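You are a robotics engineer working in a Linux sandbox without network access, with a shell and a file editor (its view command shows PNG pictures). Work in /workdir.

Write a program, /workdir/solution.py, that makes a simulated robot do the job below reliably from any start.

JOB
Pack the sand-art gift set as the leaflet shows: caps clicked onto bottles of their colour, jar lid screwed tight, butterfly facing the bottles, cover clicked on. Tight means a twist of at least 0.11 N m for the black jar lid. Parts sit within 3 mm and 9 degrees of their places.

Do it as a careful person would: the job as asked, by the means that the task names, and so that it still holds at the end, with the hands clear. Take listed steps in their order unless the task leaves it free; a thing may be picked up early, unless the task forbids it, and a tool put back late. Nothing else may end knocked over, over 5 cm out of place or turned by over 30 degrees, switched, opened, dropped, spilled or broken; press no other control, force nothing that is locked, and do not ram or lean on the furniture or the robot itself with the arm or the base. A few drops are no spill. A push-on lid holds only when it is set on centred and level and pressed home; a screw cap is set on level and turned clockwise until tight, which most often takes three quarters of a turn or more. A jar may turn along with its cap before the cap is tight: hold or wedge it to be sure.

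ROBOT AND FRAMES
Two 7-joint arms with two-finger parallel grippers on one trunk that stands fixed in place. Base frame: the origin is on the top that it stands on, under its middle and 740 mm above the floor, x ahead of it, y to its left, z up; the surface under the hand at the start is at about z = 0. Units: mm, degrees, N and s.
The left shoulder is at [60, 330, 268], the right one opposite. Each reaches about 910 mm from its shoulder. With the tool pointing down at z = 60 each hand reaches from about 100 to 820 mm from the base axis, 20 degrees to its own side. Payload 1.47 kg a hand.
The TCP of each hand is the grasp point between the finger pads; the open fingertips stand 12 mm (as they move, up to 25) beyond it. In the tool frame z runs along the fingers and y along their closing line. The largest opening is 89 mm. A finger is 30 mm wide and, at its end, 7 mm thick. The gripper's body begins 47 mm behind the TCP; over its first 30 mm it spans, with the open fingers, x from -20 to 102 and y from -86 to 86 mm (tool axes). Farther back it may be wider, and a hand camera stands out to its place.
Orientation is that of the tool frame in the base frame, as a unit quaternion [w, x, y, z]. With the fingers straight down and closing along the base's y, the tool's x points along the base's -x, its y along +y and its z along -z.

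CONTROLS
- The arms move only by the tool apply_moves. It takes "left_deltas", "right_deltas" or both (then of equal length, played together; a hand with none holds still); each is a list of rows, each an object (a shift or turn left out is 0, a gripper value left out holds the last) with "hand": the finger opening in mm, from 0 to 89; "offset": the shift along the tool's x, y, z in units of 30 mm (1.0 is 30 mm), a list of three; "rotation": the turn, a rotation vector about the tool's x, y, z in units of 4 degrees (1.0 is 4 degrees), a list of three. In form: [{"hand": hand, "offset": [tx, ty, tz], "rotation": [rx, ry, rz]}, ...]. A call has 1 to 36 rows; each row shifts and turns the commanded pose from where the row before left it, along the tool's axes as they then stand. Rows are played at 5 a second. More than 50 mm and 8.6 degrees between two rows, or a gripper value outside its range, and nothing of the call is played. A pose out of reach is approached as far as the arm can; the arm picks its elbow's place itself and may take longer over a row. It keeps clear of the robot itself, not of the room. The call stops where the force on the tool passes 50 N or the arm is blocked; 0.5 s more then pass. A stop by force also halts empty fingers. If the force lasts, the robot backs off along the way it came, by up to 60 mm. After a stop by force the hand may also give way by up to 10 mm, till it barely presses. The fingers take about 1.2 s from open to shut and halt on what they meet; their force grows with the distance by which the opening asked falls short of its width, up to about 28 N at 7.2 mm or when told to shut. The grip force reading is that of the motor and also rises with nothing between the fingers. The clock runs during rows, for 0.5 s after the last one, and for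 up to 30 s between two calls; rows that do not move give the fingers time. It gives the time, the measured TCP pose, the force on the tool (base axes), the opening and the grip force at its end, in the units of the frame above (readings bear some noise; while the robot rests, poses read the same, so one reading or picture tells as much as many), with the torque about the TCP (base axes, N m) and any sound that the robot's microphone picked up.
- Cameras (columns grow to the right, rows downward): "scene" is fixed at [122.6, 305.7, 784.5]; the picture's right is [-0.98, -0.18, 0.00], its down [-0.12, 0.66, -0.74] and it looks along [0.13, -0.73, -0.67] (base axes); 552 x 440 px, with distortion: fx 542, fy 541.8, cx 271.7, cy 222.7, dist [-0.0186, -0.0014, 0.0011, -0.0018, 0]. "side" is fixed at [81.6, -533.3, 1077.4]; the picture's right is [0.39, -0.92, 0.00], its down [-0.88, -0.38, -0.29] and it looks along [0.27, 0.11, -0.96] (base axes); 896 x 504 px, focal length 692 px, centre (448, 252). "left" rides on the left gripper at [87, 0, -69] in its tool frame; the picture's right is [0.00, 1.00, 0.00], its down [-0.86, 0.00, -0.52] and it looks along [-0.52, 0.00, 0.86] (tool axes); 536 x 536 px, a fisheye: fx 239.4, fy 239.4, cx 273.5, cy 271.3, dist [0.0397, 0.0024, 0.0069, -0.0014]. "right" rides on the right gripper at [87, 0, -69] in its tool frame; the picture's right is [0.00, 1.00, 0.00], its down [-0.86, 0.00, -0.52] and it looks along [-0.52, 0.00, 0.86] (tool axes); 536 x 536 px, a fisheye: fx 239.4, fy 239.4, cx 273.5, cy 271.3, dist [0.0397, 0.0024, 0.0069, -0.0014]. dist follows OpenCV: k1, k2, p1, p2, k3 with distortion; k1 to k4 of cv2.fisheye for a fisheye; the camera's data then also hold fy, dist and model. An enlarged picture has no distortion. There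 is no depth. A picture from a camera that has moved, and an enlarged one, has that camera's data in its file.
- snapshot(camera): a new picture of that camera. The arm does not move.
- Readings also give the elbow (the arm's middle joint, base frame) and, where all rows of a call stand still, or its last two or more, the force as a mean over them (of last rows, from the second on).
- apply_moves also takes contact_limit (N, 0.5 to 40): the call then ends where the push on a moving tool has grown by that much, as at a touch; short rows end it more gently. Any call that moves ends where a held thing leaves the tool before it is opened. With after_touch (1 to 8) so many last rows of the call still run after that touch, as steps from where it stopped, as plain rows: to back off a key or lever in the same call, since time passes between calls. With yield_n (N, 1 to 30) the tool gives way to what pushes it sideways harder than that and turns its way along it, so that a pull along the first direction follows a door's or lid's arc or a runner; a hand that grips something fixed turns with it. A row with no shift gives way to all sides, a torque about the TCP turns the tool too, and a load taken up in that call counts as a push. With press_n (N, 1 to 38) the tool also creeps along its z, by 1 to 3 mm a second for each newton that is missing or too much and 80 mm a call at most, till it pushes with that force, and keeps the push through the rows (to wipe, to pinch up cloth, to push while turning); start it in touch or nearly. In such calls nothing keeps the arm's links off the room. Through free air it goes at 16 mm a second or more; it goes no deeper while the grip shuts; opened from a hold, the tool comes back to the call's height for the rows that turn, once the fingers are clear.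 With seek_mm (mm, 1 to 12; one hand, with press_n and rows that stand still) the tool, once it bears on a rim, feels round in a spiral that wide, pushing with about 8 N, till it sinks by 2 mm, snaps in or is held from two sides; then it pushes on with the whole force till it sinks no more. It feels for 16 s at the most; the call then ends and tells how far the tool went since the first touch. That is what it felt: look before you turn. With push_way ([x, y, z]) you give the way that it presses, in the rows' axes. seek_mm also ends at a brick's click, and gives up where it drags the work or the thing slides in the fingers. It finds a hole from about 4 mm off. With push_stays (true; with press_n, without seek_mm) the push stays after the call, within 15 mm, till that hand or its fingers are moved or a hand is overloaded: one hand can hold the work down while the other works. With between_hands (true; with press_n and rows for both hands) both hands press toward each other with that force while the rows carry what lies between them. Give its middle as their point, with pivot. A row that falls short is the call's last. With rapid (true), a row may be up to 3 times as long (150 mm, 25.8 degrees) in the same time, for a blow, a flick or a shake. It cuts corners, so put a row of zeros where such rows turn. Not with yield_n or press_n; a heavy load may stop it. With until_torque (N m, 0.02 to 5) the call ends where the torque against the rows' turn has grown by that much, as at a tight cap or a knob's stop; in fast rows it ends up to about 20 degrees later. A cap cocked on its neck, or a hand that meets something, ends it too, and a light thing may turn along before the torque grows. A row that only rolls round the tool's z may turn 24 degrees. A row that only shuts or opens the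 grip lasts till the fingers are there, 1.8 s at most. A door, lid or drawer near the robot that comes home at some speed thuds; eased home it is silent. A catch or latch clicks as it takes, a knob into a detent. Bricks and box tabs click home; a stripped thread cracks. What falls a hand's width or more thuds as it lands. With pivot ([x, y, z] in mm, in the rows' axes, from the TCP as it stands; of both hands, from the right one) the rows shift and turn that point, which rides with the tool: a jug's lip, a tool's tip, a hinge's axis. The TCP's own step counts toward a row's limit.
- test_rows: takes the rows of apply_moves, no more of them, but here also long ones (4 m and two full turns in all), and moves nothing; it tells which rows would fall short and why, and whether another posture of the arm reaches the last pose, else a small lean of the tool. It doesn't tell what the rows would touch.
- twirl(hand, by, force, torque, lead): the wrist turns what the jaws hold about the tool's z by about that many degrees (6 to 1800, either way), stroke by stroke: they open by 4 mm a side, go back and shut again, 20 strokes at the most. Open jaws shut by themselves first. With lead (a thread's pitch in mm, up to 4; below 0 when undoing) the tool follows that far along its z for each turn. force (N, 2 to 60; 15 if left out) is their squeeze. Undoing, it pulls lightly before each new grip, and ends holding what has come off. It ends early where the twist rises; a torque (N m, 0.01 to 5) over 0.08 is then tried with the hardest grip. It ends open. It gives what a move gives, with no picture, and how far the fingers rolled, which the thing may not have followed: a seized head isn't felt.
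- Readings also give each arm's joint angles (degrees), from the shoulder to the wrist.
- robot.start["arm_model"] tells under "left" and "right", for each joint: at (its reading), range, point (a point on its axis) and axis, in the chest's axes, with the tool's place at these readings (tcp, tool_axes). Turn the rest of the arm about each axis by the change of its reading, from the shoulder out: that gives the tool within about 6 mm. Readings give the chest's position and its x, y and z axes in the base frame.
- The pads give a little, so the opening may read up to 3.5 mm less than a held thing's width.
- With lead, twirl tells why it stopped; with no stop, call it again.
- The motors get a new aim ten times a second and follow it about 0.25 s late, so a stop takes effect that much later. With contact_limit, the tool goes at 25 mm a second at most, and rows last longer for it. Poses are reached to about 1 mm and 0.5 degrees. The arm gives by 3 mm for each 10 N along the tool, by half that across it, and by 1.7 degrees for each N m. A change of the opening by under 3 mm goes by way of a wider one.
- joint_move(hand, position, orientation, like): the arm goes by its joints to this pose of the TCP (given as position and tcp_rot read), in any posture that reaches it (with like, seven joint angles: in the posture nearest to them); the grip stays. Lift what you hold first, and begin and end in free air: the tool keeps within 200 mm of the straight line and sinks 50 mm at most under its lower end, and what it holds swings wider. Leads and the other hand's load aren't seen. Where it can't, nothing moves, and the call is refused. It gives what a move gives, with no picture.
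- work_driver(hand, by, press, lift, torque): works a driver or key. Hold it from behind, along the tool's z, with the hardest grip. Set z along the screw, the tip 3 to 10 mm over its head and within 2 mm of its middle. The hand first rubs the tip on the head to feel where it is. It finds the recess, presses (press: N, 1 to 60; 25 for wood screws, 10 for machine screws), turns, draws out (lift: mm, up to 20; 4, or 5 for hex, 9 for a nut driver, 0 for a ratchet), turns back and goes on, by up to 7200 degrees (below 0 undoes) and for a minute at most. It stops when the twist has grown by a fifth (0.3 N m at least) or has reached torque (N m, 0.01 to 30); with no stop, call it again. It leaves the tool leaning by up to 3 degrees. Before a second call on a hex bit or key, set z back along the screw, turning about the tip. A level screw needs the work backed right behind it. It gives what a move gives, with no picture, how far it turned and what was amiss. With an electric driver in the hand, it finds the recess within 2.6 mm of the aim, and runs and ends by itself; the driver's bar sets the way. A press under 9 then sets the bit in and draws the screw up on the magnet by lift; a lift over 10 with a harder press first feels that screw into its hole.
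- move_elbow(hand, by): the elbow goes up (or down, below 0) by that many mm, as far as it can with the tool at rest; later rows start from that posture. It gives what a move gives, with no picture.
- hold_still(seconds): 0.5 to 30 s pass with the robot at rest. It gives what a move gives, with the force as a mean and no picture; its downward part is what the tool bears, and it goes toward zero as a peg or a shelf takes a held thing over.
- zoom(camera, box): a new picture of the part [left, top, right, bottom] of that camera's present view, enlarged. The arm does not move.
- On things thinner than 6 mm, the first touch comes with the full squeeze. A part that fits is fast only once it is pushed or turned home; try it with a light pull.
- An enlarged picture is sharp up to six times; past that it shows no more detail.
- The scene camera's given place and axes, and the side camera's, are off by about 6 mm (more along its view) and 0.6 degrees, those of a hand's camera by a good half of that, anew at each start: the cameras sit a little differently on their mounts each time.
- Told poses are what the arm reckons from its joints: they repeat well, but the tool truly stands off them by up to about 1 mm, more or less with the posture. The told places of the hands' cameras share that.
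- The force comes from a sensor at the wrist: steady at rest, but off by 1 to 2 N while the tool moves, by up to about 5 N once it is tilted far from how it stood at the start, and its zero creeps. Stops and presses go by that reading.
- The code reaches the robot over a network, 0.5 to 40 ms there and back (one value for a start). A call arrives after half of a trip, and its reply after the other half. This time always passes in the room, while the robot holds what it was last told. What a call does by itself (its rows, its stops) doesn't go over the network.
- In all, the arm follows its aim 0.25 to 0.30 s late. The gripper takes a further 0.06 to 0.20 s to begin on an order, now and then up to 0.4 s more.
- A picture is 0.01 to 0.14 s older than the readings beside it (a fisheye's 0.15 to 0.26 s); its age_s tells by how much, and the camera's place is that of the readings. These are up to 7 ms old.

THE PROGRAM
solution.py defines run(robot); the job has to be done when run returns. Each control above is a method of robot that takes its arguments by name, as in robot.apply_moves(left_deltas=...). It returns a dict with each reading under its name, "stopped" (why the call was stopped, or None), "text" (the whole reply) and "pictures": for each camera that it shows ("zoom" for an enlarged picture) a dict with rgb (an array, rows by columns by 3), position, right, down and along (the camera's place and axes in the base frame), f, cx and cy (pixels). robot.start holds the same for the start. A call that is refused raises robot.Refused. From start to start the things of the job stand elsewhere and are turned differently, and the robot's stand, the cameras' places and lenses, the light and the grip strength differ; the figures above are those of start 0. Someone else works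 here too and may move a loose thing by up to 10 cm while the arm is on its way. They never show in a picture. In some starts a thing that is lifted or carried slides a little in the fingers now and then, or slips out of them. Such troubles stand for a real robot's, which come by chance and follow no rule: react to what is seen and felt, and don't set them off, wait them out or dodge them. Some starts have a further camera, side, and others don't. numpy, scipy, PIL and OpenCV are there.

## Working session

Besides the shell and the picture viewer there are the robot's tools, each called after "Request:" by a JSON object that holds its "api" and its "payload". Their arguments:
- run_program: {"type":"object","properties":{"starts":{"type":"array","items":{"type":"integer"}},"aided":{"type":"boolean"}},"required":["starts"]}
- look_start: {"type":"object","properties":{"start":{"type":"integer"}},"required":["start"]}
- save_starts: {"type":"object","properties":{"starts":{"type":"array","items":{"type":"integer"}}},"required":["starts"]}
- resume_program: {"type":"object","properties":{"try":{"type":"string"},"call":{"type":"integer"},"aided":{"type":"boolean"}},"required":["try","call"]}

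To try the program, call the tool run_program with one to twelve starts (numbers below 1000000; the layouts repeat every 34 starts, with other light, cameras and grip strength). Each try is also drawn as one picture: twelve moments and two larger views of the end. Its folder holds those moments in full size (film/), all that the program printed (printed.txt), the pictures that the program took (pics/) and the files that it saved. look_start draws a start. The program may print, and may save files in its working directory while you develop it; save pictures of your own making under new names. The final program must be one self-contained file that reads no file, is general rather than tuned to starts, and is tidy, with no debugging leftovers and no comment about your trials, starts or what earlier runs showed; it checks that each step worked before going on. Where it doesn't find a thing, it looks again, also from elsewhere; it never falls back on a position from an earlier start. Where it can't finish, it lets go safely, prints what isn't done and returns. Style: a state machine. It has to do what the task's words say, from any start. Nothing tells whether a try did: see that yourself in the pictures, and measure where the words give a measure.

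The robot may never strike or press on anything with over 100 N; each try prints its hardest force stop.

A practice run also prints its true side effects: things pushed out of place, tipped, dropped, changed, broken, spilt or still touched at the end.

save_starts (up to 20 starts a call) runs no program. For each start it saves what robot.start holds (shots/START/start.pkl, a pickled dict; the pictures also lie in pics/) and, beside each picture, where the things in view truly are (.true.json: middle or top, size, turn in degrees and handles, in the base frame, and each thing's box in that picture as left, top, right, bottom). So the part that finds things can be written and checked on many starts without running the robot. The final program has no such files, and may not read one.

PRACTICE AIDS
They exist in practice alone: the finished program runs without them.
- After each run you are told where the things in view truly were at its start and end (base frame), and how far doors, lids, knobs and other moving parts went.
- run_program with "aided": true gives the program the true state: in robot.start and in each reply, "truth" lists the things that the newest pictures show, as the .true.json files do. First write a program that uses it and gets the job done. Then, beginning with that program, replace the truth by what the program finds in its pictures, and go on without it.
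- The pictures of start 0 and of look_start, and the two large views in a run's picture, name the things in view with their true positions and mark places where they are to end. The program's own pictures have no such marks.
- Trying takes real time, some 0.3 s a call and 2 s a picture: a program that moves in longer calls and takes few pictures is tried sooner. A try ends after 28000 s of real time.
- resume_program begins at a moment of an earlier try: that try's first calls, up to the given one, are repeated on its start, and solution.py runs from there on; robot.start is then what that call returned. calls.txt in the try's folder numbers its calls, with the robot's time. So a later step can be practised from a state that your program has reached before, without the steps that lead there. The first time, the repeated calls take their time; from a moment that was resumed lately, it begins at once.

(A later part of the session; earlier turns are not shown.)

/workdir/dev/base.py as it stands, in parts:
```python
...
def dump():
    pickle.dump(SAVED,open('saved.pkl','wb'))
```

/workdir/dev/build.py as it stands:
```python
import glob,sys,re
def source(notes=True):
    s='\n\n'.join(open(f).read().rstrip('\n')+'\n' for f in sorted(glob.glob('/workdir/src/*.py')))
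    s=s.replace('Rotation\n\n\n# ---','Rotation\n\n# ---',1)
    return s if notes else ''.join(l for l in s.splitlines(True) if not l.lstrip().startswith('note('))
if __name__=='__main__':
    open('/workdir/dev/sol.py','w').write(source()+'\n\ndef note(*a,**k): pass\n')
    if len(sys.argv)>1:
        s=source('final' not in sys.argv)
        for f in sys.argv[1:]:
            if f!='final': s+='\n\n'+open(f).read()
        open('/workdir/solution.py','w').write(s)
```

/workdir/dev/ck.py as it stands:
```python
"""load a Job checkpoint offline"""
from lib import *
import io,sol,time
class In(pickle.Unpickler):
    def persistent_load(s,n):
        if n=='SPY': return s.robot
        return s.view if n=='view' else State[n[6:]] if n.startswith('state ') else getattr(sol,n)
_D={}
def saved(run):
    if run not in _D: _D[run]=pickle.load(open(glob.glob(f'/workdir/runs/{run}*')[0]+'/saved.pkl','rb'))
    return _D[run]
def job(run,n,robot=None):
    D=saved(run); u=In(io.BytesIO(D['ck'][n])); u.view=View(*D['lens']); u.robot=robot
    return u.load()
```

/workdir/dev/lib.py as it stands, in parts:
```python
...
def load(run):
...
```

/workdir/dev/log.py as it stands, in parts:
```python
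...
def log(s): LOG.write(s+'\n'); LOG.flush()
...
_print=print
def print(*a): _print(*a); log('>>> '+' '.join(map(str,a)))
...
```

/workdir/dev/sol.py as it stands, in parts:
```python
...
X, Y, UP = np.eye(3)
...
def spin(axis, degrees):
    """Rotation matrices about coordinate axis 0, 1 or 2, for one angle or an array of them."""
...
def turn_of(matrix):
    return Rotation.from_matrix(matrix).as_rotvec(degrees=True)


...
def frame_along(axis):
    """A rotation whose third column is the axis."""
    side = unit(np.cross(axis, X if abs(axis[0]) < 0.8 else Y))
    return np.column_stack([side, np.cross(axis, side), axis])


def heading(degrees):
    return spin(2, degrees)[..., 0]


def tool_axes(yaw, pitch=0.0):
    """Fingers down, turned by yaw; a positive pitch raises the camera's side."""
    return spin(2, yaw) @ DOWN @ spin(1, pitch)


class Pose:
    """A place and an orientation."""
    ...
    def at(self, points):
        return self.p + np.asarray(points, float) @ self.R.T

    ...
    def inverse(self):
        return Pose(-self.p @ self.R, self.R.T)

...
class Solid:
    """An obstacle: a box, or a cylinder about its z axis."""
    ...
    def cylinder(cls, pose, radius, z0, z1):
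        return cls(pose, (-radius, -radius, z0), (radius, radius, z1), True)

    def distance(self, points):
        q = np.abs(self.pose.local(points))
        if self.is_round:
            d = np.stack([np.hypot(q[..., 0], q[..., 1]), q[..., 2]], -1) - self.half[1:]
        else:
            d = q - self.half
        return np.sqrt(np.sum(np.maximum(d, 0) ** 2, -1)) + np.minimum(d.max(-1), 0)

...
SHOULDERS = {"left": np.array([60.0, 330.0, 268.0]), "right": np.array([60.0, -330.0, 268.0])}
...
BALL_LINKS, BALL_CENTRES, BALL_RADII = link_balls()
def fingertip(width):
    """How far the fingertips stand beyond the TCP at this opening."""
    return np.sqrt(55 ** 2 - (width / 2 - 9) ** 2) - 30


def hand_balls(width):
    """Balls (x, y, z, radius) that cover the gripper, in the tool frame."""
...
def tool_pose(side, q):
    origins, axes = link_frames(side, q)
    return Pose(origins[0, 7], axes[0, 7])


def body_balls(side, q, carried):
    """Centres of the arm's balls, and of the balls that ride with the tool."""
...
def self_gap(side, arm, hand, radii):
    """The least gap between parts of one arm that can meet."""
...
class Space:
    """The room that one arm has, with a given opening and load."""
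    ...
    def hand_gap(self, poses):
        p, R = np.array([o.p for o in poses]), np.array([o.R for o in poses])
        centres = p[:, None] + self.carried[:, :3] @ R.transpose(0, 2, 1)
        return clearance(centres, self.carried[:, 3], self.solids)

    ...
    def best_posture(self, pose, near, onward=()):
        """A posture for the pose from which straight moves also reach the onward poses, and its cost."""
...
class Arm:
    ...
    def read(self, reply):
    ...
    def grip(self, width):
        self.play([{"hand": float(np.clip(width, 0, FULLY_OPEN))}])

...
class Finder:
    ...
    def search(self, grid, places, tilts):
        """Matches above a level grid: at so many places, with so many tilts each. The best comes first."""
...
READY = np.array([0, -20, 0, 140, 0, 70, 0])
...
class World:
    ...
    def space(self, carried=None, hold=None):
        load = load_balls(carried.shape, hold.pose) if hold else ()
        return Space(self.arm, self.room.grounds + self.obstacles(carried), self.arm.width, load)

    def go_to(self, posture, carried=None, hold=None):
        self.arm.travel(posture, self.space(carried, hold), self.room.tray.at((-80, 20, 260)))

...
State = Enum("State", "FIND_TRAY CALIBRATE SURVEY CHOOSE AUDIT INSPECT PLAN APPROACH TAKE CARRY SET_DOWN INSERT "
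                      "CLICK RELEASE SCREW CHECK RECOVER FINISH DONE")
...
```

```bash
cd /workdir/dev && cat > q6.py <<'EOF'
from ck import *
def pairs(q,width=48):
    c=hand_balls(width); arm,hand=body_balls('right',np.atleast_2d(q),c); foot=Pose(SHOULDERS['right']*[1,1,0]); col=Solid.cylinder(foot,0.01,0,268)
    o={}
    for l in range(2,6):
        m=BALL_LINKS==l; o[f'col-{l}']=(col.distance(arm[0,m])-BALL_RADII[m]).min()
    o['col-h']=(col.distance(hand[0])-c[:,3]).min()
    for a in (1,2,3):
        for b in (3,4,5,'h'):
            if b!='h' and b<=a+1: continue
            A,ra=arm[0,BALL_LINKS==a],BALL_RADII[BALL_LINKS==a]; B,rb=(hand[0],c[:,3]) if b=='h' else (arm[0,BALL_LINKS==b],BALL_RADII[BALL_LINKS==b])
            o[f'{a}-{b}']=(np.linalg.norm(A[:,None]-B,axis=2)-ra[:,None]-rb).min()
    return ' '.join(f'{k}:{v:.0f}' for k,v in o.items())
if __name__=='__main__':
  for run in('033_start145','033_start150'):
    D=saved(run)
    for n in D['ck']:
        J=job(run,n)
        if J.state is State.RECOVER and J.move and J.part.name in('jar','blue cap'):
            print(run,n,'at',J.arm.q.round(),J.arm.pose.p.round(),'\n    ',pairs(J.arm.q),'\n  goal',J.arm.goal.round(),tool_pose('right',J.arm.goal).p.round(),'\n    ',pairs(J.arm.goal))
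            if 'reach' in J.arm.text or J.arm.stopped: print(J.arm.text[:600])
EOF
python3 q6.py
```

```text
033_start145 520 at [ 10. -37.   5. 170.  -5.  77. -32.] [ 178. -329.  109.] 
     col-2:191 col-3:166 col-4:158 col-5:152 col-h:77 1-3:28 1-4:78 1-5:97 1-h:75 2-4:129 2-5:242 2-h:303 3-5:82 3-h:185 
  goal [  1. -35.  -1. 172.  -2.  73.  -2.] [ 168. -336.   88.] 
     col-2:191 col-3:157 col-4:145 col-5:140 col-h:84 1-3:28 1-4:69 1-5:87 1-h:72 2-4:125 2-5:239 2-h:306 3-5:82 3-h:188
033_start145 556 at [-26. -38.  25. 169.  12.  77. -20.] [ 174. -336.  100.] 
     col-2:191 col-3:167 col-4:144 col-5:151 col-h:90 1-3:28 1-4:65 1-5:81 1-h:64 2-4:126 2-5:241 2-h:300 3-5:82 3-h:185 
  goal [-29. -38.  26. 172.  15.  75. -10.] [ 168. -336.   88.] 
     col-2:191 col-3:159 col-4:130 col-5:137 col-h:83 1-3:28 1-4:57 1-5:69 1-h:61 2-4:123 2-5:238 2-h:303 3-5:82 3-h:186
033_start145 588 at [  8. -30.  27. 166.  -2.  80. 138.] [ 171. -310.  111.] 
     col-2:191 col-3:179 col-4:172 col-5:162 col-h:72 1-3:28 1-4:75 1-5:91 1-h:61 2-4:131 2-5:247 2-h:279 3-5:82 3-h:183 
  goal [ -5. -28.  30. 168.  -0.  74. 158.] [ 171. -332.   92.] 
     col-2:191 col-3:172 col-4:163 col-5:159 col-h:72 1-3:28 1-4:65 1-5:77 1-h:39 2-4:129 2-5:244 2-h:270 3-5:82 3-h:187
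033_start145 620 at [ 33. -29.   5. 167. -11.  81. 145.] [ 171. -312.  112.] 
     col-2:191 col-3:176 col-4:173 col-5:157 col-h:73 1-3:28 1-4:88 1-5:107 1-h:62 2-4:131 2-5:245 2-h:271 3-5:82 3-h:182 
  goal [ 25. -26.   3. 169. -13.  76. 166.] [ 171. -332.   92.] 
     col-2:191 col-3:168 col-4:164 col-5:152 col-h:70 1-3:28 1-4:81 1-5:99 1-h:41 2-4:130 2-5:241 2-h:265 3-5:82 3-h:186
033_start145 657 at [-34. -28.  46. 162.  11.  79. 143.] [ 182. -329.  101.] 
     col-2:191 col-3:191 col-4:178 col-5:181 col-h:86 1-3:28 1-4:57 1-5:88 1-h:46 2-4:132 2-5:251 2-h:275 3-5:82 3-h:183 
  goal [-37. -29.  48. 164.  12.  77. 158.] [ 173. -334.   92.] 
     col-2:191 col-3:184 col-4:168 col-5:172 col-h:76 1-3:28 1-4:48 1-5:75 1-h:25 2-4:130 2-5:248 2-h:265 3-5:82 3-h:185
033_start145 689 at [ 29. -25.  23. 164.  -1.  81.  65.] [ 150. -272.  109.] 
     col-2:191 col-3:185 col-4:179 col-5:167 col-h:69 1-3:28 1-4:86 1-5:106 1-h:66 2-4:132 2-5:249 2-h:299 3-5:82 3-h:182 
  goal [-62. -31.  51. 164.  23.  82. -14.] [ 172. -338.   92.] 
     col-2:191 col-3:186 col-4:160 col-5:170 col-h:81 1-3:28 1-4:43 1-5:73 1-h:46 2-4:130 2-5:245 2-h:299 3-5:82 3-h:181
time_s: 939.5
left_position: [361.9, 632.9, 335.1]
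left_tcp_rot: [0.0, -0.707, 0.707, -0.001]
left_contact_force: [-0.5, 0.2, -0.1]
left_torque: [-0.02, -0.09, 0.01]
left_gripper_width: 88.8
left_grip_force: 0.0
left_joint angles: [-41.8, -10.0, -3.0, 110.1, -0.4, 79.9, -134.7]
left_elbow: [59.1, 332.1, 565.8]
right_position: [149.5, -272.0, 109.0]
right_tcp_rot: [0.347, 0.919, -0.143, -0.118]
right_contact_force: [0.3, -1.0, 2.6]
right_torque: [0.34, -0.06, -0.07]
right_gripper_width: 47.5
right_grip_force: 0.1
right_joint angles: [29.2, -24.7, 23.0, 164.0, -1.3, 80.7, 65.1]
right_elbow: [-18
033_start145 722 at [ 21. -36.  29. 168.  -2.  81.   2.] [ 165. -300.  117.] 
     col-2:191 col-3:170 col-4:161 col-5:149 col-h:75 1-3:28 1-4:65 1-5:76 1-h:58 2-4:129 2-5:243 2-h:292 3-5:82 3-h:182 
  goal [  4. -37.  38. 173.   1.  74. -34.] [ 170. -331.   92.] 
     col-2:191 col-3:156 col-4:140 col-5:138 col-h:71 1-3:28 1-4:41 1-5:45 1-h:72 2-4:124 2-5:238 2-h:308 3-5:82 3-h:187
033_start150 453 at [ -2. -28.   5. 168.  14.  75.  14.] [ 169. -282.   94.] 
     col-2:191 col-3:170 col-4:148 col-5:155 col-h:79 1-3:28 1-4:78 1-5:102 1-h:77 2-4:127 2-5:242 2-h:306 3-5:82 3-h:186 
  goal [  1. -24.  10. 169.  14.  75.   6.] [ 146. -274.   82.] 
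     col-2:191 col-3:168 col-4:144 col-5:152 col-h:64 1-3:28 1-4:76 1-5:99 1-h:74 2-4:127 2-5:241 2-h:306 3-5:82 3-h:186
033_start150 502 at [ 40. -25. -10. 165.  -1.  80.   5.] [ 146. -271.  106.] 
     col-2:191 col-3:182 col-4:176 col-5:165 col-h:78 1-3:28 1-4:93 1-5:116 1-h:77 2-4:131 2-5:248 2-h:297 3-5:82 3-h:182 
  goal [ 42. -27. -11. 164.  -2.  82.   6.] [ 146. -270.  112.] 
     col-2:191 col-3:184 col-4:178 col-5:165 col-h:79 1-3:28 1-4:94 1-5:115 1-h:74 2-4:132 2-5:249 2-h:294 3-5:82 3-h:181
time_s: 658.9
left_position: [362.8, 631.0, 335.0]
left_tcp_rot: [0.0, -0.707, 0.707, 0.0]
left_contact_force: [-0.4, 0.2, -0.6]
left_torque: [-0.03, -0.06, 0.0]
left_gripper_width: 88.8
left_grip_force: 0.0
left_joint angles: [-41.3, -10.1, -3.2, 110.3, -0.5, 79.9, -134.3]
left_elbow: [57.9, 331.7, 566.0]
right_position: [145.8, -271.0, 106.2]
right_tcp_rot: [0.084, 0.911, 0.227, -0.333]
right_contact_force: [-0.5, 0.7, -0.4]
right_torque: [-0.12, -0.01, 0.09]
right_gripper_width: 15.9
right_grip_force: 0.0
right_joint angles: [39.7, -25.0, -9.5, 164.7, -1.2, 80.1, 5.1]
right_elbow: [6.2, -38
033_start150 536 at [ 23. -42.   9. 171.   8.  80.  22.] [ 147. -260.  114.] 
     col-2:191 col-3:162 col-4:142 col-5:143 col-h:76 1-3:28 1-4:72 1-5:88 1-h:57 2-4:125 2-5:240 2-h:294 3-5:82 3-h:183 
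  goal [ 34. -42.  23. 176.   6.  73. -22.] [ 140. -273.   83.] 
     col-2:191 col-3:145 col-4:121 col-5:121 col-h:64 1-3:28 1-4:49 1-5:53 1-h:63 2-4:119 2-5:234 2-h:303 3-5:82 3-h:188
033_start150 579 at [-15. -29.  24. 166.  18.  80. -11.] [ 162. -279.  100.] 
     col-2:191 col-3:177 col-4:152 col-5:161 col-h:80 1-3:28 1-4:75 1-5:94 1-h:61 2-4:128 2-5:243 2-h:298 3-5:82 3-h:183 
  goal [-30. -32.  32. 172.  28.  80.   2.] [ 146. -276.   82.] 
     col-2:191 col-3:159 col-4:119 col-5:126 col-h:62 1-3:28 1-4:48 1-5:65 1-h:45 2-4:121 2-5:233 2-h:296 3-5:82 3-h:183
033_start150 615 at [  30.  -30.  -28.  168.    2.   76. -141.] [ 156. -272.  100.] 
     col-2:191 col-3:171 col-4:161 col-5:156 col-h:72 1-3:28 1-4:82 1-5:108 1-h:55 2-4:129 2-5:244 2-h:282 3-5:82 3-h:185 
  goal [  32.  -28.  -30.  170.    1.   72. -158.] [ 146. -274.   82.] 
     col-2:191 col-3:163 col-4:150 col-5:148 col-h:62 1-3:28 1-4:74 1-5:96 1-h:38 2-4:127 2-5:241 2-h:273 3-5:82 3-h:188
033_start150 649 at [ 27. -30.  18. 167.   4.  78. 145.] [ 148. -266.  102.] 
     col-2:191 col-3:174 col-4:163 col-5:159 col-h:71 1-3:28 1-4:79 1-5:99 1-h:44 2-4:129 2-5:245 2-h:273 3-5:82 3-h:184 
  goal [ 34. -26.  27. 169.  -0.  73. 162.] [ 142. -267.   82.] 
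     col-2:191 col-3:169 col-4:159 col-5:154 col-h:65 1-3:28 1-4:67 1-5:77 1-h:37 2-4:129 2-5:243 2-h:271 3-5:82 3-h:188
033_start150 690 at [  6. -42. -27. 172.   3.  74.  38.] [ 187. -297.  108.] 
     col-2:191 col-3:157 col-4:140 col-5:140 col-h:91 1-3:28 1-4:68 1-5:87 1-h:80 2-4:124 2-5:239 2-h:311 3-5:82 3-h:187 
  goal [  9. -37. -27. 177.   4.  72.  30.] [ 145. -277.   82.] 
     col-2:191 col-3:142 col-4:118 col-5:117 col-h:61 1-3:28 1-4:53 1-5:64 1-h:66 2-4:118 2-5:233 2-h:305 3-5:82 3-h:188
```

```bash
cd /workdir && cat > dev/e15.py <<'EOF'
RESUME=('033_start145',517)
def PROBE(J):
    arm=J.arm; sp=J.world.space(); out=[]
    J.world.go_to(sp.best_posture(Pose((300,-330,160),tool_axes(0,0)),READY)[0])
    def rows(poses):
        cur=arm.aim; R=[]
        for P in poses:
            d=cur.inverse()@P; R.append(dict(offset=(d.p/30).tolist(),rotation=(turn_of(d.R)/4).tolist())); cur=P
        return R
    first=True
    for width in (48,10):
      arm.grip(width)
      for yaw,pitch in ((0,0),(0,30),(0,50),(90,0),(45,30),(-45,30)):
        for z in (15,40,65,90,115,150):
            R=tool_axes(yaw,pitch); ps=[Pose((260,-330,z),R)]+[Pose((x,-330,z),R) for x in np.arange(220,118,-3.)]
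            r=J.robot.test_rows(right_deltas=rows(ps))
            if first: _print({k:v for k,v in r.items() if k!='pictures'}); first=False
            out.append((width,yaw,pitch,z,r['text']))
    pickle.dump(out,open('rows.pkl','wb'))
EOF
python3 dev/build.py dev/log.py dev/e15.py; head -c 600 runs/033_start145/calls.txt | head -3
```

```text
1 1.7 s joint_move
2 3.1 s joint_move
3 5.1 s apply_moves
```

Request:
{"api": "resume_program", "payload": {"try": "033_start145", "call": 517, "aided": true}}

```text
start 145: the program ran to its end; ended at 642 s after 77 calls; force stops 0; side effects: none; picture: runs/034_start145/film.png
truly, at the start (base frame, mm): red sand bottle middle [302.0, -88.0, 39.0], turned 170.0 degrees; yellow sand bottle middle [550.0, -452.0, 27.0], turned -28.0 degrees; green sand bottle middle [261.0, -314.0, 39.0], turned -166.0 degrees; blue sand bottle middle [487.0, -332.0, 39.0], turned 16.0 degrees; pink sand bottle middle [312.0, -344.0, 39.0], turned -107.0 degrees; glitter jar middle [167.0, -336.0, 21.0], turned -60.0 degrees; orange funnel middle [397.0, -358.0, 34.0], turned 39.0 degrees; stick tube middle [172.0, 72.0, 9.0], turned 89.0 degrees; teal brush middle [271.0, -175.0, 47.0], turned -90.0 degrees; butterfly card pack middle [271.0, 95.0, 51.0], turned -90.0 degrees; red nozzle cap middle [176.0, -440.0, 13.0], turned -2.0 degrees; yellow nozzle cap middle [212.0, -402.0, 25.0], turned 9.0 degrees; green nozzle cap middle [166.0, -181.0, 13.0], turned 179.0 degrees; blue nozzle cap middle [176.0, -141.0, 13.0], turned -56.0 degrees; pink nozzle cap middle [188.0, -481.0, 13.0], turned 107.0 degrees; black jar lid middle [296.0, -467.0, 18.0], turned -57.0 degrees
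truly, at the end (base frame, mm): red sand bottle middle [438.0, -86.0, 45.0], turned -163.0 degrees; yellow sand bottle middle [437.0, -124.0, 45.0], turned 173.0 degrees; green sand bottle middle [438.0, -162.0, 45.0], turned -74.0 degrees; blue sand bottle middle [437.0, -201.0, 45.0], turned 91.0 degrees; pink sand bottle middle [437.0, -239.0, 45.0], turned -25.0 degrees; glitter jar middle [167.0, -336.0, 21.0], turned -60.0 degrees; orange funnel middle [397.0, -358.0, 34.0], turned 39.0 degrees; stick tube middle [172.0, 72.0, 9.0], turned 89.0 degrees; teal brush middle [271.0, -175.0, 47.0], turned -90.0 degrees; butterfly card pack middle [271.0, 95.0, 51.0], turned -90.0 degrees; red nozzle cap middle [438.0, -86.0, 75.0], turned 65.0 degrees; yellow nozzle cap middle [437.0, -124.0, 75.0], turned 98.0 degrees; green nozzle cap middle [438.0, -162.0, 75.0], turned -126.0 degrees; blue nozzle cap middle [437.0, -201.0, 75.0], turned 155.0 degrees; pink nozzle cap middle [437.0, -239.0, 75.0], turned 98.0 degrees; black jar lid middle [296.0, -467.0, 18.0], turned -57.0 degrees
, 15, 16, 17, 18, 19, 20, 21, 22, 23, 24, 25, 26, 27, 28, 29, 30, 31, 32, 33, 34, 35 (row 1: the arm would meet the robot's body; short by 19.0 mm and 0.0 degrees; no clear posture reaches the last pose from here)", 'truth': [{'name': 'red sand bottle', 'centre': [438.0, -86.0, 45.0], 'size': [28.0, 28.0, 53.0], 'yaw': -163.0, 'tilt': 0, 'foot_top_z': [18.0, 71.0]}, {'name': 'yellow sand bottle', 'centre': [437.0, -124.0, 45.0], 'size': [28.0, 28.0, 53.0], 'yaw': 173.0, 'tilt': 0, 'foot_top_z': [18.0, 71.0]}, {'name': 'green sand bottle', 'centre': [438.0, -162.0, 45.0], 'size': [28.0, 28.0, 53.0], 'yaw': -74.0, 'tilt': 0, 'foot_top_z': [18.0, 71.0]}, {'name': 'blue sand bottle', 'centre':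 [437.0, -201.0, 45.0], 'size': [28.0, 28.0, 53.0], 'yaw': 91.0, 'tilt': 0, 'foot_top_z': [18.0, 71.0]}, {'name': 'pink sand bottle', 'centre': [437.0, -239.0, 45.0], 'size': [28.0, 28.0, 53.0], 'yaw': -25.0, 'tilt': 0, 'foot_top_z': [18.0, 71.0]}, {'name': 'glitter jar', 'centre': [167.0, -336.0, 21.0], 'size': [38.0, 38.0, 42.0], 'yaw': -60.0, 'tilt': 0, 'foot_top_z': [0.0, 43.0]}, {'name': 'orange funnel', 'centre': [397.0, -358.0, 34.0], 'size': [40.0, 40.0, 44.0], 'yaw': 39.0, 'tilt': 0, 'foot_top_z': [12.0, 56.0]}, {'name': 'stick tube', 'centre': [172.0, 72.0, 9.0], 'size': [18.0, 18.0, 68.0], 'yaw': 89.0, 'tilt': 90, 'foot_top_z': [-3.0, 22.0]}, {'name': 'teal brush', 'centre': [271.0, -175.0, 47.0], 'size': [16.0, 16.0, 70.0], 'yaw': -90.0, 'tilt': 0, 'foot_top_z': [12.0, 82.0]}, {'name': 'butterfly card pack', 'centre': [271.0, 95.0, 51.0], 'size': [118.0, 12.0, 77.0], 'yaw': -90.0, 'tilt': 0, 'foot_top_z': [12.0, 89.0]}, {'name': 'red nozzle cap', 'centre': [438.0, -86.0, 75.0], 'size': [22.0, 22.0, 25.0], 'yaw': 65.0, 'tilt': 0, 'foot_top_z': [62.0, 87.0]}, {'name': 'yellow nozzle cap', 'centre': [437.0, -124.0, 75.0], 'size': [22.0, 22.0, 25.0], 'yaw': 98.0, 'tilt': 0, 'foot_top_z': [62.0, 87.0]}, {'name': 'green nozzle cap', 'centre': [438.0, -162.0, 75.0], 'size': [22.0, 22.0, 25.0], 'yaw': -126.0, 'tilt': 0, 'foot_top_z': [62.0, 87.0]}, {'name': 'blue nozzle cap', 'centre': [437.0, -201.0, 75.0], 'size': [22.0, 22.0, 25.0], 'yaw': 155.0, 'tilt': 0, 'foot_top_z': [62.0, 87.0]}, {'name': 'pink nozzle cap', 'centre': [437.0, -239.0, 75.0], 'size': [22.0, 22.0, 25.0], 'yaw': 98.0, 'tilt': 0, 'foot_top_z': [62.0, 87.0]}, {'name': 'black jar lid', 'centre': [296.0, -467.0, 18.0], 'size': [40.0, 40.0, 12.0], 'yaw': -57.0, 'tilt': 0, 'foot_top_z': [12.0, 24.0]}]}
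```

```bash
cd /workdir && python3 - <<'EOF'
import pickle,re
out=pickle.load(open('runs/034_start145/rows.pkl','rb'))
print(out[1][4][:500]); print(out[5][4][:500])
for w,yaw,pitch,z,t in out:
    m=re.search(r'\(row (\d+): ([^;]*); short by ([\d.]+)',t)
    print(w,yaw,pitch,z, (f'x={220-3*(int(m[1])-2)} '+m[2]+' '+m[3]+' | '+t[t.rfind(';'):][:70]) if m else t[-80:])
EOF
```

```text
right hand would fall short: row 1, 2, 3, 4, 5, 6, 7, 8, 9, 10, 11, 12, 13, 14, 15, 16, 17, 18, 19, 20, 21, 22, 23, 24, 25, 26, 27, 28, 29, 30, 31, 32, 33, 34, 35 (row 1: the arm would meet the robot's body; short by 11.0 mm and 0.0 degrees; no clear posture reaches the last pose from here)
right hand would fall short: row 2, 7, 8, 9, 10, 11, 12, 13, 14, 15, 16, 17, 18, 19, 20, 21, 22, 23, 24, 25, 26, 27, 28, 29, 30, 31, 32, 33, 34, 35 (row 2: the arm would meet the robot's body; short by 16.0 mm and 0.0 degrees; no clear posture reaches the last pose from here)
48 0 0 15 x=223 the arm would meet the robot's body 19.0 | ; no clear posture reaches the last pose from here)
48 0 0 40 x=223 the arm would meet the robot's body 11.0 | ; no clear posture reaches the last pose from here)
48 0 0 65 x=220 the arm would meet the robot's body 40.0 | ; no clear posture reaches the last pose from here)
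48 0 0 90 x=220 the arm would meet the robot's body 29.0 | ; no clear posture reaches the last pose from here)
48 0 0 115 x=220 the arm would meet the robot's body 16.0 | ; no clear posture reaches the last pose from here)
48 0 0 150 x=220 the arm would meet the robot's body 16.0 | ; no clear posture reaches the last pose from here)
48 0 30 15 x=196 the arm would meet the robot's body 3.0 | ; no clear posture reaches the last pose from here)
48 0 30 40 x=181 the arm would meet the robot's body 3.0 | ; no clear posture reaches the last pose from here)
48 0 30 65 x=172 the arm would meet the robot's body 6.0 | ; no clear posture reaches the last pose from here)
48 0 30 90 x=172 the arm would meet the robot's body 5.0 | ; no clear posture reaches the last pose from here)
48 0 30 115 x=172 the arm would meet the robot's body 3.0 | ; no clear posture reaches the last pose from here)
48 0 30 150 x=175 the arm would meet the robot's body 3.0 | ; no clear posture reaches the last pose from here)
48 0 50 15 x=139 the arm would meet the robot's body 5.0 | ; no clear posture reaches the last pose from here)
48 0 50 40 x=163 the arm would meet the robot's body 4.0 | ; no clear posture reaches the last pose from here)
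48 0 50 65 x=163 the arm would meet the robot's body 3.0 | ; no clear posture reaches the last pose from here)
48 0 50 90 x=163 the arm would meet the robot's body 5.0 | ; no clear posture reaches the last pose from here)
48 0 50 115 x=151 the arm would meet the robot's body 6.0 | ; no clear posture reaches the last pose from here)
48 0 50 150 x=151 the arm would meet the robot's body 6.0 | ; no clear posture reaches the last pose from here)
48 90 0 15 x=220 the arm would meet the robot's body 36.0 | ; no clear posture reaches the last pose from here)
48 90 0 40 x=220 the arm would meet the robot's body 34.0 | ; no clear posture reaches the last pose from here)
48 90 0 65 x=217 joint 2, 4 at its end (1 is at the shoulder) 4.0 | ; no clear posture reaches the last pose from here)
48 90 0 90 x=202 joint 2, 4 at its end (1 is at the shoulder) 4.0 | ; no clear posture reaches the last pose from here)
48 90 0 115 x=202 the arm would meet the robot's body 4.0 | ; no clear posture reaches the last pose from here)
48 90 0 150 x=199 the arm would meet the robot's body 3.0 | ; no clear posture reaches the last pose from here)
48 45 30 15 x=169 the arm would meet the robot's body 3.0 | ; no clear posture reaches the last pose from here)
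48 45 30 40 x=175 the arm would meet the robot's body 5.0 | ; no clear posture reaches the last pose from here)
48 45 30 65 x=178 the arm would meet the robot's body 5.0 | ; no clear posture reaches the last pose from here)
48 45 30 90 x=178 the arm would meet the robot's body 5.0 | ; no clear posture reaches the last pose from here)
48 45 30 115 x=166 the arm would meet the robot's body 5.0 | ; no clear posture reaches the last pose from here)
48 45 30 150 x=166 the arm would meet the robot's body 5.0 | ; no clear posture reaches the last pose from here)
48 -45 30 15 x=220 the arm would meet the robot's body 23.0 | ; no clear posture reaches the last pose from here)
48 -45 30 40 x=205 the arm would meet the robot's body 6.0 | ; no clear posture reaches the last pose from here)
48 -45 30 65 x=178 the arm would meet the robot's body 5.0 | ; no clear posture reaches the last pose from here)
48 -45 30 90 x=190 the arm would meet the robot's body 6.0 | ; no clear posture reaches the last pose from here)
48 -45 30 115 x=220 the arm would meet the robot's body 16.0 | ; no clear posture reaches the last pose from here)
48 -45 30 150 x=220 the arm would meet the robot's body 20.0 | ; no clear posture reaches the last pose from here)
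10 0 0 15 x=223 the arm would meet the robot's body 19.0 | ; no clear posture reaches the last pose from here)
10 0 0 40 x=223 the arm would meet the robot's body 11.0 | ; no clear posture reaches the last pose from here)
10 0 0 65 x=220 the arm would meet the robot's body 40.0 | ; no clear posture reaches the last pose from here)
10 0 0 90 x=220 the arm would meet the robot's body 29.0 | ; no clear posture reaches the last pose from here)
10 0 0 115 x=220 the arm would meet the robot's body 16.0 | ; no clear posture reaches the last pose from here)
10 0 0 150 x=220 the arm would meet the robot's body 16.0 | ; no clear posture reaches the last pose from here)
10 0 30 15 x=196 the arm would meet the robot's body 3.0 | ; no clear posture reaches the last pose from here)
10 0 30 40 x=181 the arm would meet the robot's body 3.0 | ; no clear posture reaches the last pose from here)
10 0 30 65 x=172 the arm would meet the robot's body 6.0 | ; no clear posture reaches the last pose from here)
10 0 30 90 x=172 the arm would meet the robot's body 5.0 | ; no clear posture reaches the last pose from here)
10 0 30 115 x=172 the arm would meet the robot's body 3.0 | ; no clear posture reaches the last pose from here)
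10 0 30 150 x=175 the arm would meet the robot's body 3.0 | ; no clear posture reaches the last pose from here)
10 0 50 15 x=139 the arm would meet the robot's body 6.0 | ; no clear posture reaches the last pose from here)
10 0 50 40 x=169 the arm would meet the robot's body 4.0 | ; no clear posture reaches the last pose from here)
10 0 50 65 x=169 the arm would meet the robot's body 4.0 | ; no clear posture reaches the last pose from here)
10 0 50 90 x=169 the arm would meet the robot's body 4.0 | ; no clear posture reaches the last pose from here)
10 0 50 115 x=157 the arm would meet the robot's body 4.0 | ; no clear posture reaches the last pose from here)
10 0 50 150 x=160 the arm would meet the robot's body 6.0 | ; no clear posture reaches the last pose from here)
10 90 0 15 x=220 the arm would meet the robot's body 36.0 | ; no clear posture reaches the last pose from here)
10 90 0 40 x=220 the arm would meet the robot's body 34.0 | ; no clear posture reaches the last pose from here)
10 90 0 65 x=217 joint 2, 4 at its end (1 is at the shoulder) 4.0 | ; no clear posture reaches the last pose from here)
10 90 0 90 x=202 joint 2, 4 at its end (1 is at the shoulder) 4.0 | ; no clear posture reaches the last pose from here)
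10 90 0 115 x=187 the arm would meet the robot's body 3.0 | ; no clear posture reaches the last pose from here)
10 90 0 150 x=181 the arm would meet the robot's body 6.0 | ; no clear posture reaches the last pose from here)
10 45 30 15 x=169 the arm would meet the robot's body 3.0 | ; no clear posture reaches the last pose from here)
10 45 30 40 x=169 the arm would meet the robot's body 3.0 | ; no clear posture reaches the last pose from here)
10 45 30 65 x=166 the arm would meet the robot's body 5.0 | ; no clear posture reaches the last pose from here)
10 45 30 90 x=166 the arm would meet the robot's body 4.0 | ; no clear posture reaches the last pose from here)
10 45 30 115 x=160 the arm would meet the robot's body 5.0 | ; no clear posture reaches the last pose from here)
10 45 30 150 x=160 the arm would meet the robot's body 6.0 | ; no clear posture reaches the last pose from here)
10 -45 30 15 x=220 the arm would meet the robot's body 23.0 | ; no clear posture reaches the last pose from here)
10 -45 30 40 x=205 the arm would meet the robot's body 6.0 | ; no clear posture reaches the last pose from here)
10 -45 30 65 x=172 the arm would meet the robot's body 6.0 | ; no clear posture reaches the last pose from here)
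10 -45 30 90 x=190 the arm would meet the robot's body 6.0 | ; no clear posture reaches the last pose from here)
10 -45 30 115 x=220 the arm would meet the robot's body 16.0 | ; no clear posture reaches the last pose from here)
10 -45 30 150 x=220 the arm would meet the robot's body 20.0 | ; no clear posture reaches the last pose from here)
```

```bash
cd /workdir/dev && cat > q7.py <<'EOF'
from ck import *
J=job('033_start145',517); rng=np.random.default_rng(0); out=[]
for width in (48,16,32):
    sp=Space(J.arm,[J.world.room.table],width); k=0
    while k<450:
        b=rng.uniform(-100,100); r=rng.uniform(85,260); z=rng.uniform(12,130)
        d=b+180+rng.normal()*60; lean=rng.uniform(0,60)
        axis=spin(2,d)@spin(1,180-lean)@UP
        R=frame_along(axis)@spin(2,rng.uniform(0,360)); P=Pose(SHOULDERS['right']*[1,1,0]+r*heading(b)+z*UP,R)
        if sp.hand_gap([P])[0]<0: continue
        q,c=sp.best_posture(P,READY)
        if q is None or c>160: continue
        arm,hand=body_balls('right',q,sp.carried); g=self_gap('right',arm,hand,sp.carried[:,3])[0]
        if g>44 and rng.uniform()>0.1: continue
        out.append((width,P.p,P.R,q)); k+=1
pickle.dump(out,open('/workdir/dev/near.pkl','wb'))
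EOF
time python3 q7.py; cd ..; cat > dev/e15.py <<'EOF'
RESUME=('033_start145',517)
def PROBE(J):
    arm=J.arm; sp=J.world.space(); out=[]; last=None
    J.world.go_to(sp.best_posture(Pose((330,-330,160),tool_axes(180,0)),READY)[0])
    for width,p,R,q in pickle.load(open('/workdir/dev/near.pkl','rb')):
        if width!=last: arm.grip(width); last=width
        d=arm.aim.inverse()@Pose(p,R)
        r=J.robot.test_rows(right_deltas=[dict(offset=(d.p/30).tolist(),rotation=(turn_of(d.R)/4).tolist())])
        out.append((width,p,R,q,r['text']))
    pickle.dump(out,open('rows.pkl','wb'))
EOF
python3 - <<'EOF'
import pickle
near=pickle.load(open('/workdir/dev/near.pkl','rb'))
s=open('/workdir/dev/e15.py').read().replace("pickle.load(open('/workdir/dev/near.pkl','rb'))","NEAR")
s="NEAR="+repr([(w,p.round(2).tolist(),R.round(6).tolist(),q.round(1).tolist()) for w,p,R,q in near])+"\n"+s
open('/workdir/dev/e15b.py','w').write(s)
EOF
python3 dev/build.py dev/log.py dev/e15b.py
```

```text
real	0m7.321s
user	0m7.150s
sys	0m0.263s
```

Request:
{"api": "resume_program", "payload": {"try": "033_start145", "call": 517}}

```text
start 145: the program ran to its end; ended at 640 s after 1354 calls; force stops 0; side effects: none; picture: runs/035_start145/film.png
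truly, at the start (base frame, mm): red sand bottle middle [302.0, -88.0, 39.0], turned 170.0 degrees; yellow sand bottle middle [550.0, -452.0, 27.0], turned -28.0 degrees; green sand bottle middle [261.0, -314.0, 39.0], turned -166.0 degrees; blue sand bottle middle [487.0, -332.0, 39.0], turned 16.0 degrees; pink sand bottle middle [312.0, -344.0, 39.0], turned -107.0 degrees; glitter jar middle [167.0, -336.0, 21.0], turned -60.0 degrees; orange funnel middle [397.0, -358.0, 34.0], turned 39.0 degrees; stick tube middle [172.0, 72.0, 9.0], turned 89.0 degrees; teal brush middle [271.0, -175.0, 47.0], turned -90.0 degrees; butterfly card pack middle [271.0, 95.0, 51.0], turned -90.0 degrees; red nozzle cap middle [176.0, -440.0, 13.0], turned -2.0 degrees; yellow nozzle cap middle [212.0, -402.0, 25.0], turned 9.0 degrees; green nozzle cap middle [166.0, -181.0, 13.0], turned 179.0 degrees; blue nozzle cap middle [176.0, -141.0, 13.0], turned -56.0 degrees; pink nozzle cap middle [188.0, -481.0, 13.0], turned 107.0 degrees; black jar lid middle [296.0, -467.0, 18.0], turned -57.0 degrees
truly, at the end (base frame, mm): red sand bottle middle [438.0, -86.0, 45.0], turned -163.0 degrees; yellow sand bottle middle [437.0, -124.0, 45.0], turned 173.0 degrees; green sand bottle middle [438.0, -162.0, 45.0], turned -74.0 degrees; blue sand bottle middle [437.0, -201.0, 45.0], turned 91.0 degrees; pink sand bottle middle [437.0, -239.0, 45.0], turned -25.0 degrees; glitter jar middle [167.0, -336.0, 21.0], turned -60.0 degrees; orange funnel middle [397.0, -358.0, 34.0], turned 39.0 degrees; stick tube middle [172.0, 72.0, 9.0], turned 89.0 degrees; teal brush middle [271.0, -175.0, 47.0], turned -90.0 degrees; butterfly card pack middle [271.0, 95.0, 51.0], turned -90.0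 degrees; red nozzle cap middle [438.0, -86.0, 75.0], turned 65.0 degrees; yellow nozzle cap middle [437.0, -124.0, 75.0], turned 98.0 degrees; green nozzle cap middle [438.0, -162.0, 75.0], turned -126.0 degrees; blue nozzle cap middle [437.0, -201.0, 75.0], turned 155.0 degrees; pink nozzle cap middle [437.0, -239.0, 75.0], turned 98.0 degrees; black jar lid middle [296.0, -467.0, 18.0], turned -57.0 degrees
```

```bash
cd /workdir; python3 - <<'EOF'
import pickle,re,collections
out=pickle.load(open('runs/035_start145/rows.pkl','rb'))
c=collections.Counter(re.sub(r'[-\d.]+','#',o[4])[:260] for o in out)
for k,v in c.most_common(25): print(v,k)
EOF
```

```text
899 every row is in reach
160 right hand would fall short: row # (row #: the arm would meet the robot's body; short by # mm and # degrees; no clear posture reaches the last pose from here)
106 right hand would fall short: row # (row #: the arm would meet the robot's body; short by # mm and # degrees; no clear posture reaches the last pose from here; it does with the tool turned by [#, #, #] degrees about the base axes)
82 right hand would fall short: row # (row #: the arm would meet the robot's body; short by # mm and # degrees; another posture of the arm reaches the last pose)
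81 right hand would fall short: row # (row #: joint #, # at its end (# is at the shoulder); short by # mm and # degrees; another posture of the arm reaches the last pose)
18 right hand would fall short: row # (row #: joint #, # at its end (# is at the shoulder); short by # mm and # degrees; no clear posture reaches the last pose from here; it does with the tool turned by [#, #, #] degrees about the base axes)
3 right hand would fall short: row # (row #: joint #, # at its end (# is at the shoulder); short by # mm and # degrees; no clear posture reaches the last pose from here)
1 right hand would fall short: row # (row #: joint # at its end (# is at the shoulder); short by # mm and # degrees; another posture of the arm reaches the last pose)
```

```bash
cd /workdir/dev && cat > q8.py <<'EOF'
from ck import *
out=pickle.load(open('/workdir/runs/035_start145/rows.pkl','rb'))
ok=np.array(['no clear posture' not in o[4] for o in out]); print(ok.mean())
zs=np.arange(0,330,10.); foot=SHOULDERS['right']*[1,1,0]; A=foot+zs[:,None]*UP
G={}
for w,p,R,q,t in out:
    c=hand_balls(w); P=Pose(p,R); pts=P.at(c[:,:3]); d=np.linalg.norm(pts[:,None]-A,axis=2)-c[:,3:]
    groups=dict(finger=(c[:,2]>-15)&(c[:,3]<8),knuckle=(c[:,2]<=-15)&(c[:,2]>-70)&(np.abs(c[:,0])<10),palm=(c[:,2]<-50)&(c[:,0]>-20)&(c[:,0]<30)&(c[:,2]>-130),knob=c[:,0]<-40,cam=c[:,0]>45,wrist=c[:,2]<-150)
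    for k,m in groups.items(): G.setdefault(k,[]).append(d[m].min(0))
    arm=body_balls('right',np.array(q),c)[0][0]
    for l in (4,5): G.setdefault(f'link{l}',[]).append((np.linalg.norm(arm[BALL_LINKS==l][:,None]-A,axis=2)-BALL_RADII[BALL_LINKS==l][:,None]).min(0))
G={k:np.array(v) for k,v in G.items()}; bad=np.zeros(len(ok),bool)
print('z     ',zs[::2])
for k,v in G.items():
    env=v[ok].min(0); hit=(v<env).any(1); print(f'{k:8}',env[::2].round(),hit[~ok].sum()); bad|=hit
print('explained',bad[~ok].sum(),'of',(~ok).sum())
pickle.dump((G,ok),open('/tmp/G.pkl','wb'))
for i in np.nonzero(~ok&~bad)[0][:25]:
    w,p,R,q,t=out[i]; print(np.round(q),(np.array(p)-foot).round(),{k:(round((v[i]-v[ok].min(0)).min()),int(zs[(v[i]-v[ok].min(0)).argmin()])) for k,v in G.items() if (v[i]-v[ok].min(0)).min()<8})
EOF
python3 q8.py
```

```text
0.7874074074074074
z      [  0.  20.  40.  60.  80. 100. 120. 140. 160. 180. 200. 220. 240. 260. 280. 300. 320.]
finger   [ 74.  70.  72.  69.  68.  65.  66.  66.  72.  81.  91. 104. 118. 134. 151. 169. 187.] 132
knuckle  [ 98.  90.  83.  77.  70.  68.  66.  66.  65.  65.  64.  68.  76.  88. 102. 118. 135.] 66
palm     [108. 100.  93.  81.  72.  68.  69.  63.  61.  62.  64.  68.  76.  79.  83.  89.  98.] 40
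knob     [125. 111.  99.  89.  80.  76.  74.  75.  68.  65.  63.  66.  70.  74.  81.  91. 104.] 4
cam      [104.  94.  86.  82.  77.  74.  71.  66.  65.  58.  56.  56.  60.  63.  71.  82.  95.] 24
wrist    [167. 154. 143. 133. 126. 120. 117. 112. 102.  94.  89.  86.  87.  89.  85.  86.  90.] 5
link4    [200. 186. 172. 159. 148. 138. 129. 122. 117. 111.  97.  84.  73.  65.  57.  39.  21.] 1
link5    [164. 151. 140. 130. 122. 117. 110.  99.  90.  83.  80.  78.  73.  71.  68.  52.  38.] 2
explained 196 of 287
[ 86.  10.  27. 150. -20.  80. -26.] [  5. 146.  63.] {}
[ 44.  12. -26. 153.  14.  77. 154.] [90. 66. 50.] {'finger': (7, 40)}
[-46. -28. -24. 170.  10.  74.  38.] [104. -55.  95.] {}
[  13.  -27.    3.  169.   -2.   72. -126.] [110.  18.  83.] {'finger': (5, 80)}
[ 64.  -8.  10. 161.   6.  78. -22.] [ 8. 97. 81.] {'finger': (3, 50)}
[-50. -50. -28. 175.  -9.  75.  46.] [ 67. -92.  97.] {'finger': (6, 80)}
[ 46.  -5.  67. 151. -28.  80. -86.] [ 44. 203. 111.] {}
[ 60. -46.  26. 178.  -4.  76.  78.] [87. 61. 97.] {'knuckle': (2, 180), 'palm': (4, 190)}
[  34.  -28.  -25.  176.   -2.   57. -158.] [99. 61. 45.] {'finger': (7, 40), 'cam': (3, 160)}
[ -30.   12.   26.  154.    0.   69. -162.] [114.  15.  31.] {}
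[-30. -30. -25. 171.  -4.  70. 134.] [ 86. -65.  76.] {'finger': (6, 70)}
[ 22. -42. -23. 180. -25.  64. 150.] [115. -17.  55.] {'finger': (5, 40)}
[ -9. -52. -38. 180. -44.  88.  30.] [   5. -110.   78.] {'finger': (6, 50), 'knuckle': (4, 50), 'palm': (2, 40), 'knob': (0, 140)}
[-53.   4.  26. 156.   6.  75.  14.] [108. -21.  59.] {'finger': (3, 50)}
[  44.  -30.  -34.  169.    2.   75. -170.] [75. 80. 95.] {'finger': (3, 80), 'cam': (6, 210)}
[  -2.   -4.    9.  165.  -15.   65. -106.] [102. -38.  42.] {'finger': (6, 40)}
[ 17. -12.   7. 165.   3.  68. 102.] [101.  49.  61.] {'finger': (3, 50)}
[ 46.   4.  34. 143.  16.  76. -74.] [-29. 230.  88.] {}
[ 66. -88. -72. 180. -45.  94. -14.] [52. 86. 80.] {'knob': (2, 140)}
[-23. -16.  -9. 163.  -9.  76. -46.] [ 82. -82.  87.] {}
[ 54. -92. -43. 180. -42.  96. 114.] [132.  38. 116.] {'knuckle': (4, 170), 'palm': (6, 180)}
[-58. -11. -12. 159.   4.  85. 150.] [ 52. -75. 108.] {'finger': (1, 120)}
[-16.   9.  10. 152.  -5.  78.  62.] [106. -27.  57.] {'finger': (6, 70)}
[  63.  -62.  -22.  178.  -27.   73. -138.] [128.  90. 108.] {'cam': (4, 160)}
[ 46. -64.  27. 180.  15.  80.  38.] [64. 82. 98.] {'finger': (2, 80)}
```

```bash
cd /workdir/dev && cat > q9.py <<'EOF'
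from ck import *
from scipy.optimize import minimize
out=pickle.load(open('/workdir/runs/035_start145/rows.pkl','rb'))
foot=SHOULDERS['right']*[1,1,0]
out=[o for o in out if o[1][1]<-215 ]
ok=np.array(['no clear posture' not in o[4] for o in out]); print(len(ok),ok.mean())
W=np.array([o[0] for o in out],float); p=np.array([o[1] for o in out])-foot; R=np.array([o[2] for o in out]); tip=fingertip(W); n=len(W)
def parts(x):
    col=x[:20].reshape(5,4); f=x[20:26].reshape(2,3); b=x[26:].reshape(-1,4)
    pts=[];r=[]
    for a,d,c in f:
        for s in(-1,1): pts.append(np.column_stack([0*W,s*(W/2+a),tip-d])); r.append(c)
    for bx,by,bz,c in b:
        for s in(-1,1): pts.append(np.tile([bx,s*by,bz],(n,1))); r.append(c)
    pts=np.stack(pts,1); P=p[:,None]+pts@R.transpose(0,2,1)
    return np.linalg.norm(P[:,:,None]-col[:,:3],axis=3)-np.array(r)[:,None]-col[:,3]
x0=np.array([0,0,20,65, 0,0,70,68, 0,0,125,60, 0,0,190,58, 0,0,260,62,  4,10,18, 6,35,18, 0,40,-50,28, 0,0,-90,48, 88,0,-82,25, 0,0,-150,42.])
def loss(x,t):
    d=parts(x).reshape(n,-1); g=-t*np.log(np.exp(-d/t).sum(1))
    return np.logaddexp(0,np.where(ok,-g,g)/t).clip(0,8).sum()+(((x-x0)/15)**2).sum()*0.5
x=x0
for t in (3,1.5,1.):
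    x=minimize(loss,x,args=(t,),method='L-BFGS-B',options=dict(maxiter=80)).x
    d=parts(x); g=d.reshape(n,-1).min(1); print(t,((g>0)!=ok).sum(),'false ok',np.sort(g[~ok&(g>0)]).round(),'false no',np.sort(g[ok&(g<0)]).round())
print(x[:20].reshape(5,4).round(),x[20:26].reshape(2,3).round(),x[26:].reshape(-1,4).round(),sep='\n')
k=d.reshape(n,-1).argmin(1)[~ok]; print(np.bincount(k,minlength=60).reshape(-1,5))
for i in np.nonzero(~ok&(g>3))[0]: print(p[i].round(),np.round(out[i][3]),g[i].round(),out[i][4][40:100])
EOF
time python3 q9.py
```

```text
1055 0.738388625592417
3 44 false ok [ 0.  0.  0.  0.  0.  0.  0.  0.  1.  1.  1.  1.  1.  1.  2.  2.  2.  2.  2.  2.  2.  2.  2.  2.  3.  3.  4.  5.  5.  5.  6.  6.  7.  9. 14.] false no [-2. -2. -2. -1. -1. -1. -0. -0. -0.]
1.5 30 false ok [ 0.  0.  0.  0.  0.  1.  1.  1.  1.  1.  2.  2.  2.  3.  3.  3.  8.  8. 14.] false no [-3. -3. -2. -2. -1. -1. -1. -0. -0. -0. -0.]
1.0 25 false ok [ 0.  0.  1.  1.  1.  1.  1.  2.  2.  2.  2.  3.  7.  8. 14.] false no [-4. -3. -2. -2. -1. -1. -1. -0. -0. -0.]
[[ 21.   1.  27.  58.]
 [ 12.   1.  68.  66.]
 [  3.  -2. 143.  63.]
 [ -0.   1. 189.  58.]
 [ -2.  -1. 261.  58.]]
[[-3. 16. 26.]
 [11. 40. 21.]]
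[[  -2.   60.  -49.   12.]
 [   7.   19.  -86.   46.]
 [  93.    0.  -85.   22.]
 [  -0.    0. -150.   42.]]
[[ 9 84 14  0  0]
 [ 5 87 10  0  0]
 [ 0  2  1  0  0]
 [ 0  4  2  0  0]
 [ 0  4 17  1  0]
 [ 0  8  6  0  0]
 [ 0  0  2  2  0]
 [ 0  0  2  1  0]
 [ 0  1  6  4  0]
 [ 0  1  3  0  0]
 [ 0  0  0  0  0]
 [ 0  0  0  0  0]]
[132.  38. 116.] [ 54. -92. -43. 180. -42.  96. 114.] 7.0 1: the arm would meet the robot's body; short by 9.0 mm and 
[ 26. 112.  96.] [ 68.  -2.  38. 155. -13.  84.  94.] 14.0 1: the arm would meet the robot's body; short by 18.0 mm and
[ -0.  99. 112.] [  92.  -27.   13.  165.   -2.   82. -150.] 8.0 1: the arm would meet the robot's body; short by 143.0 mm an
real	0m31.006s
user	0m49.186s
sys	0m5.914s
```

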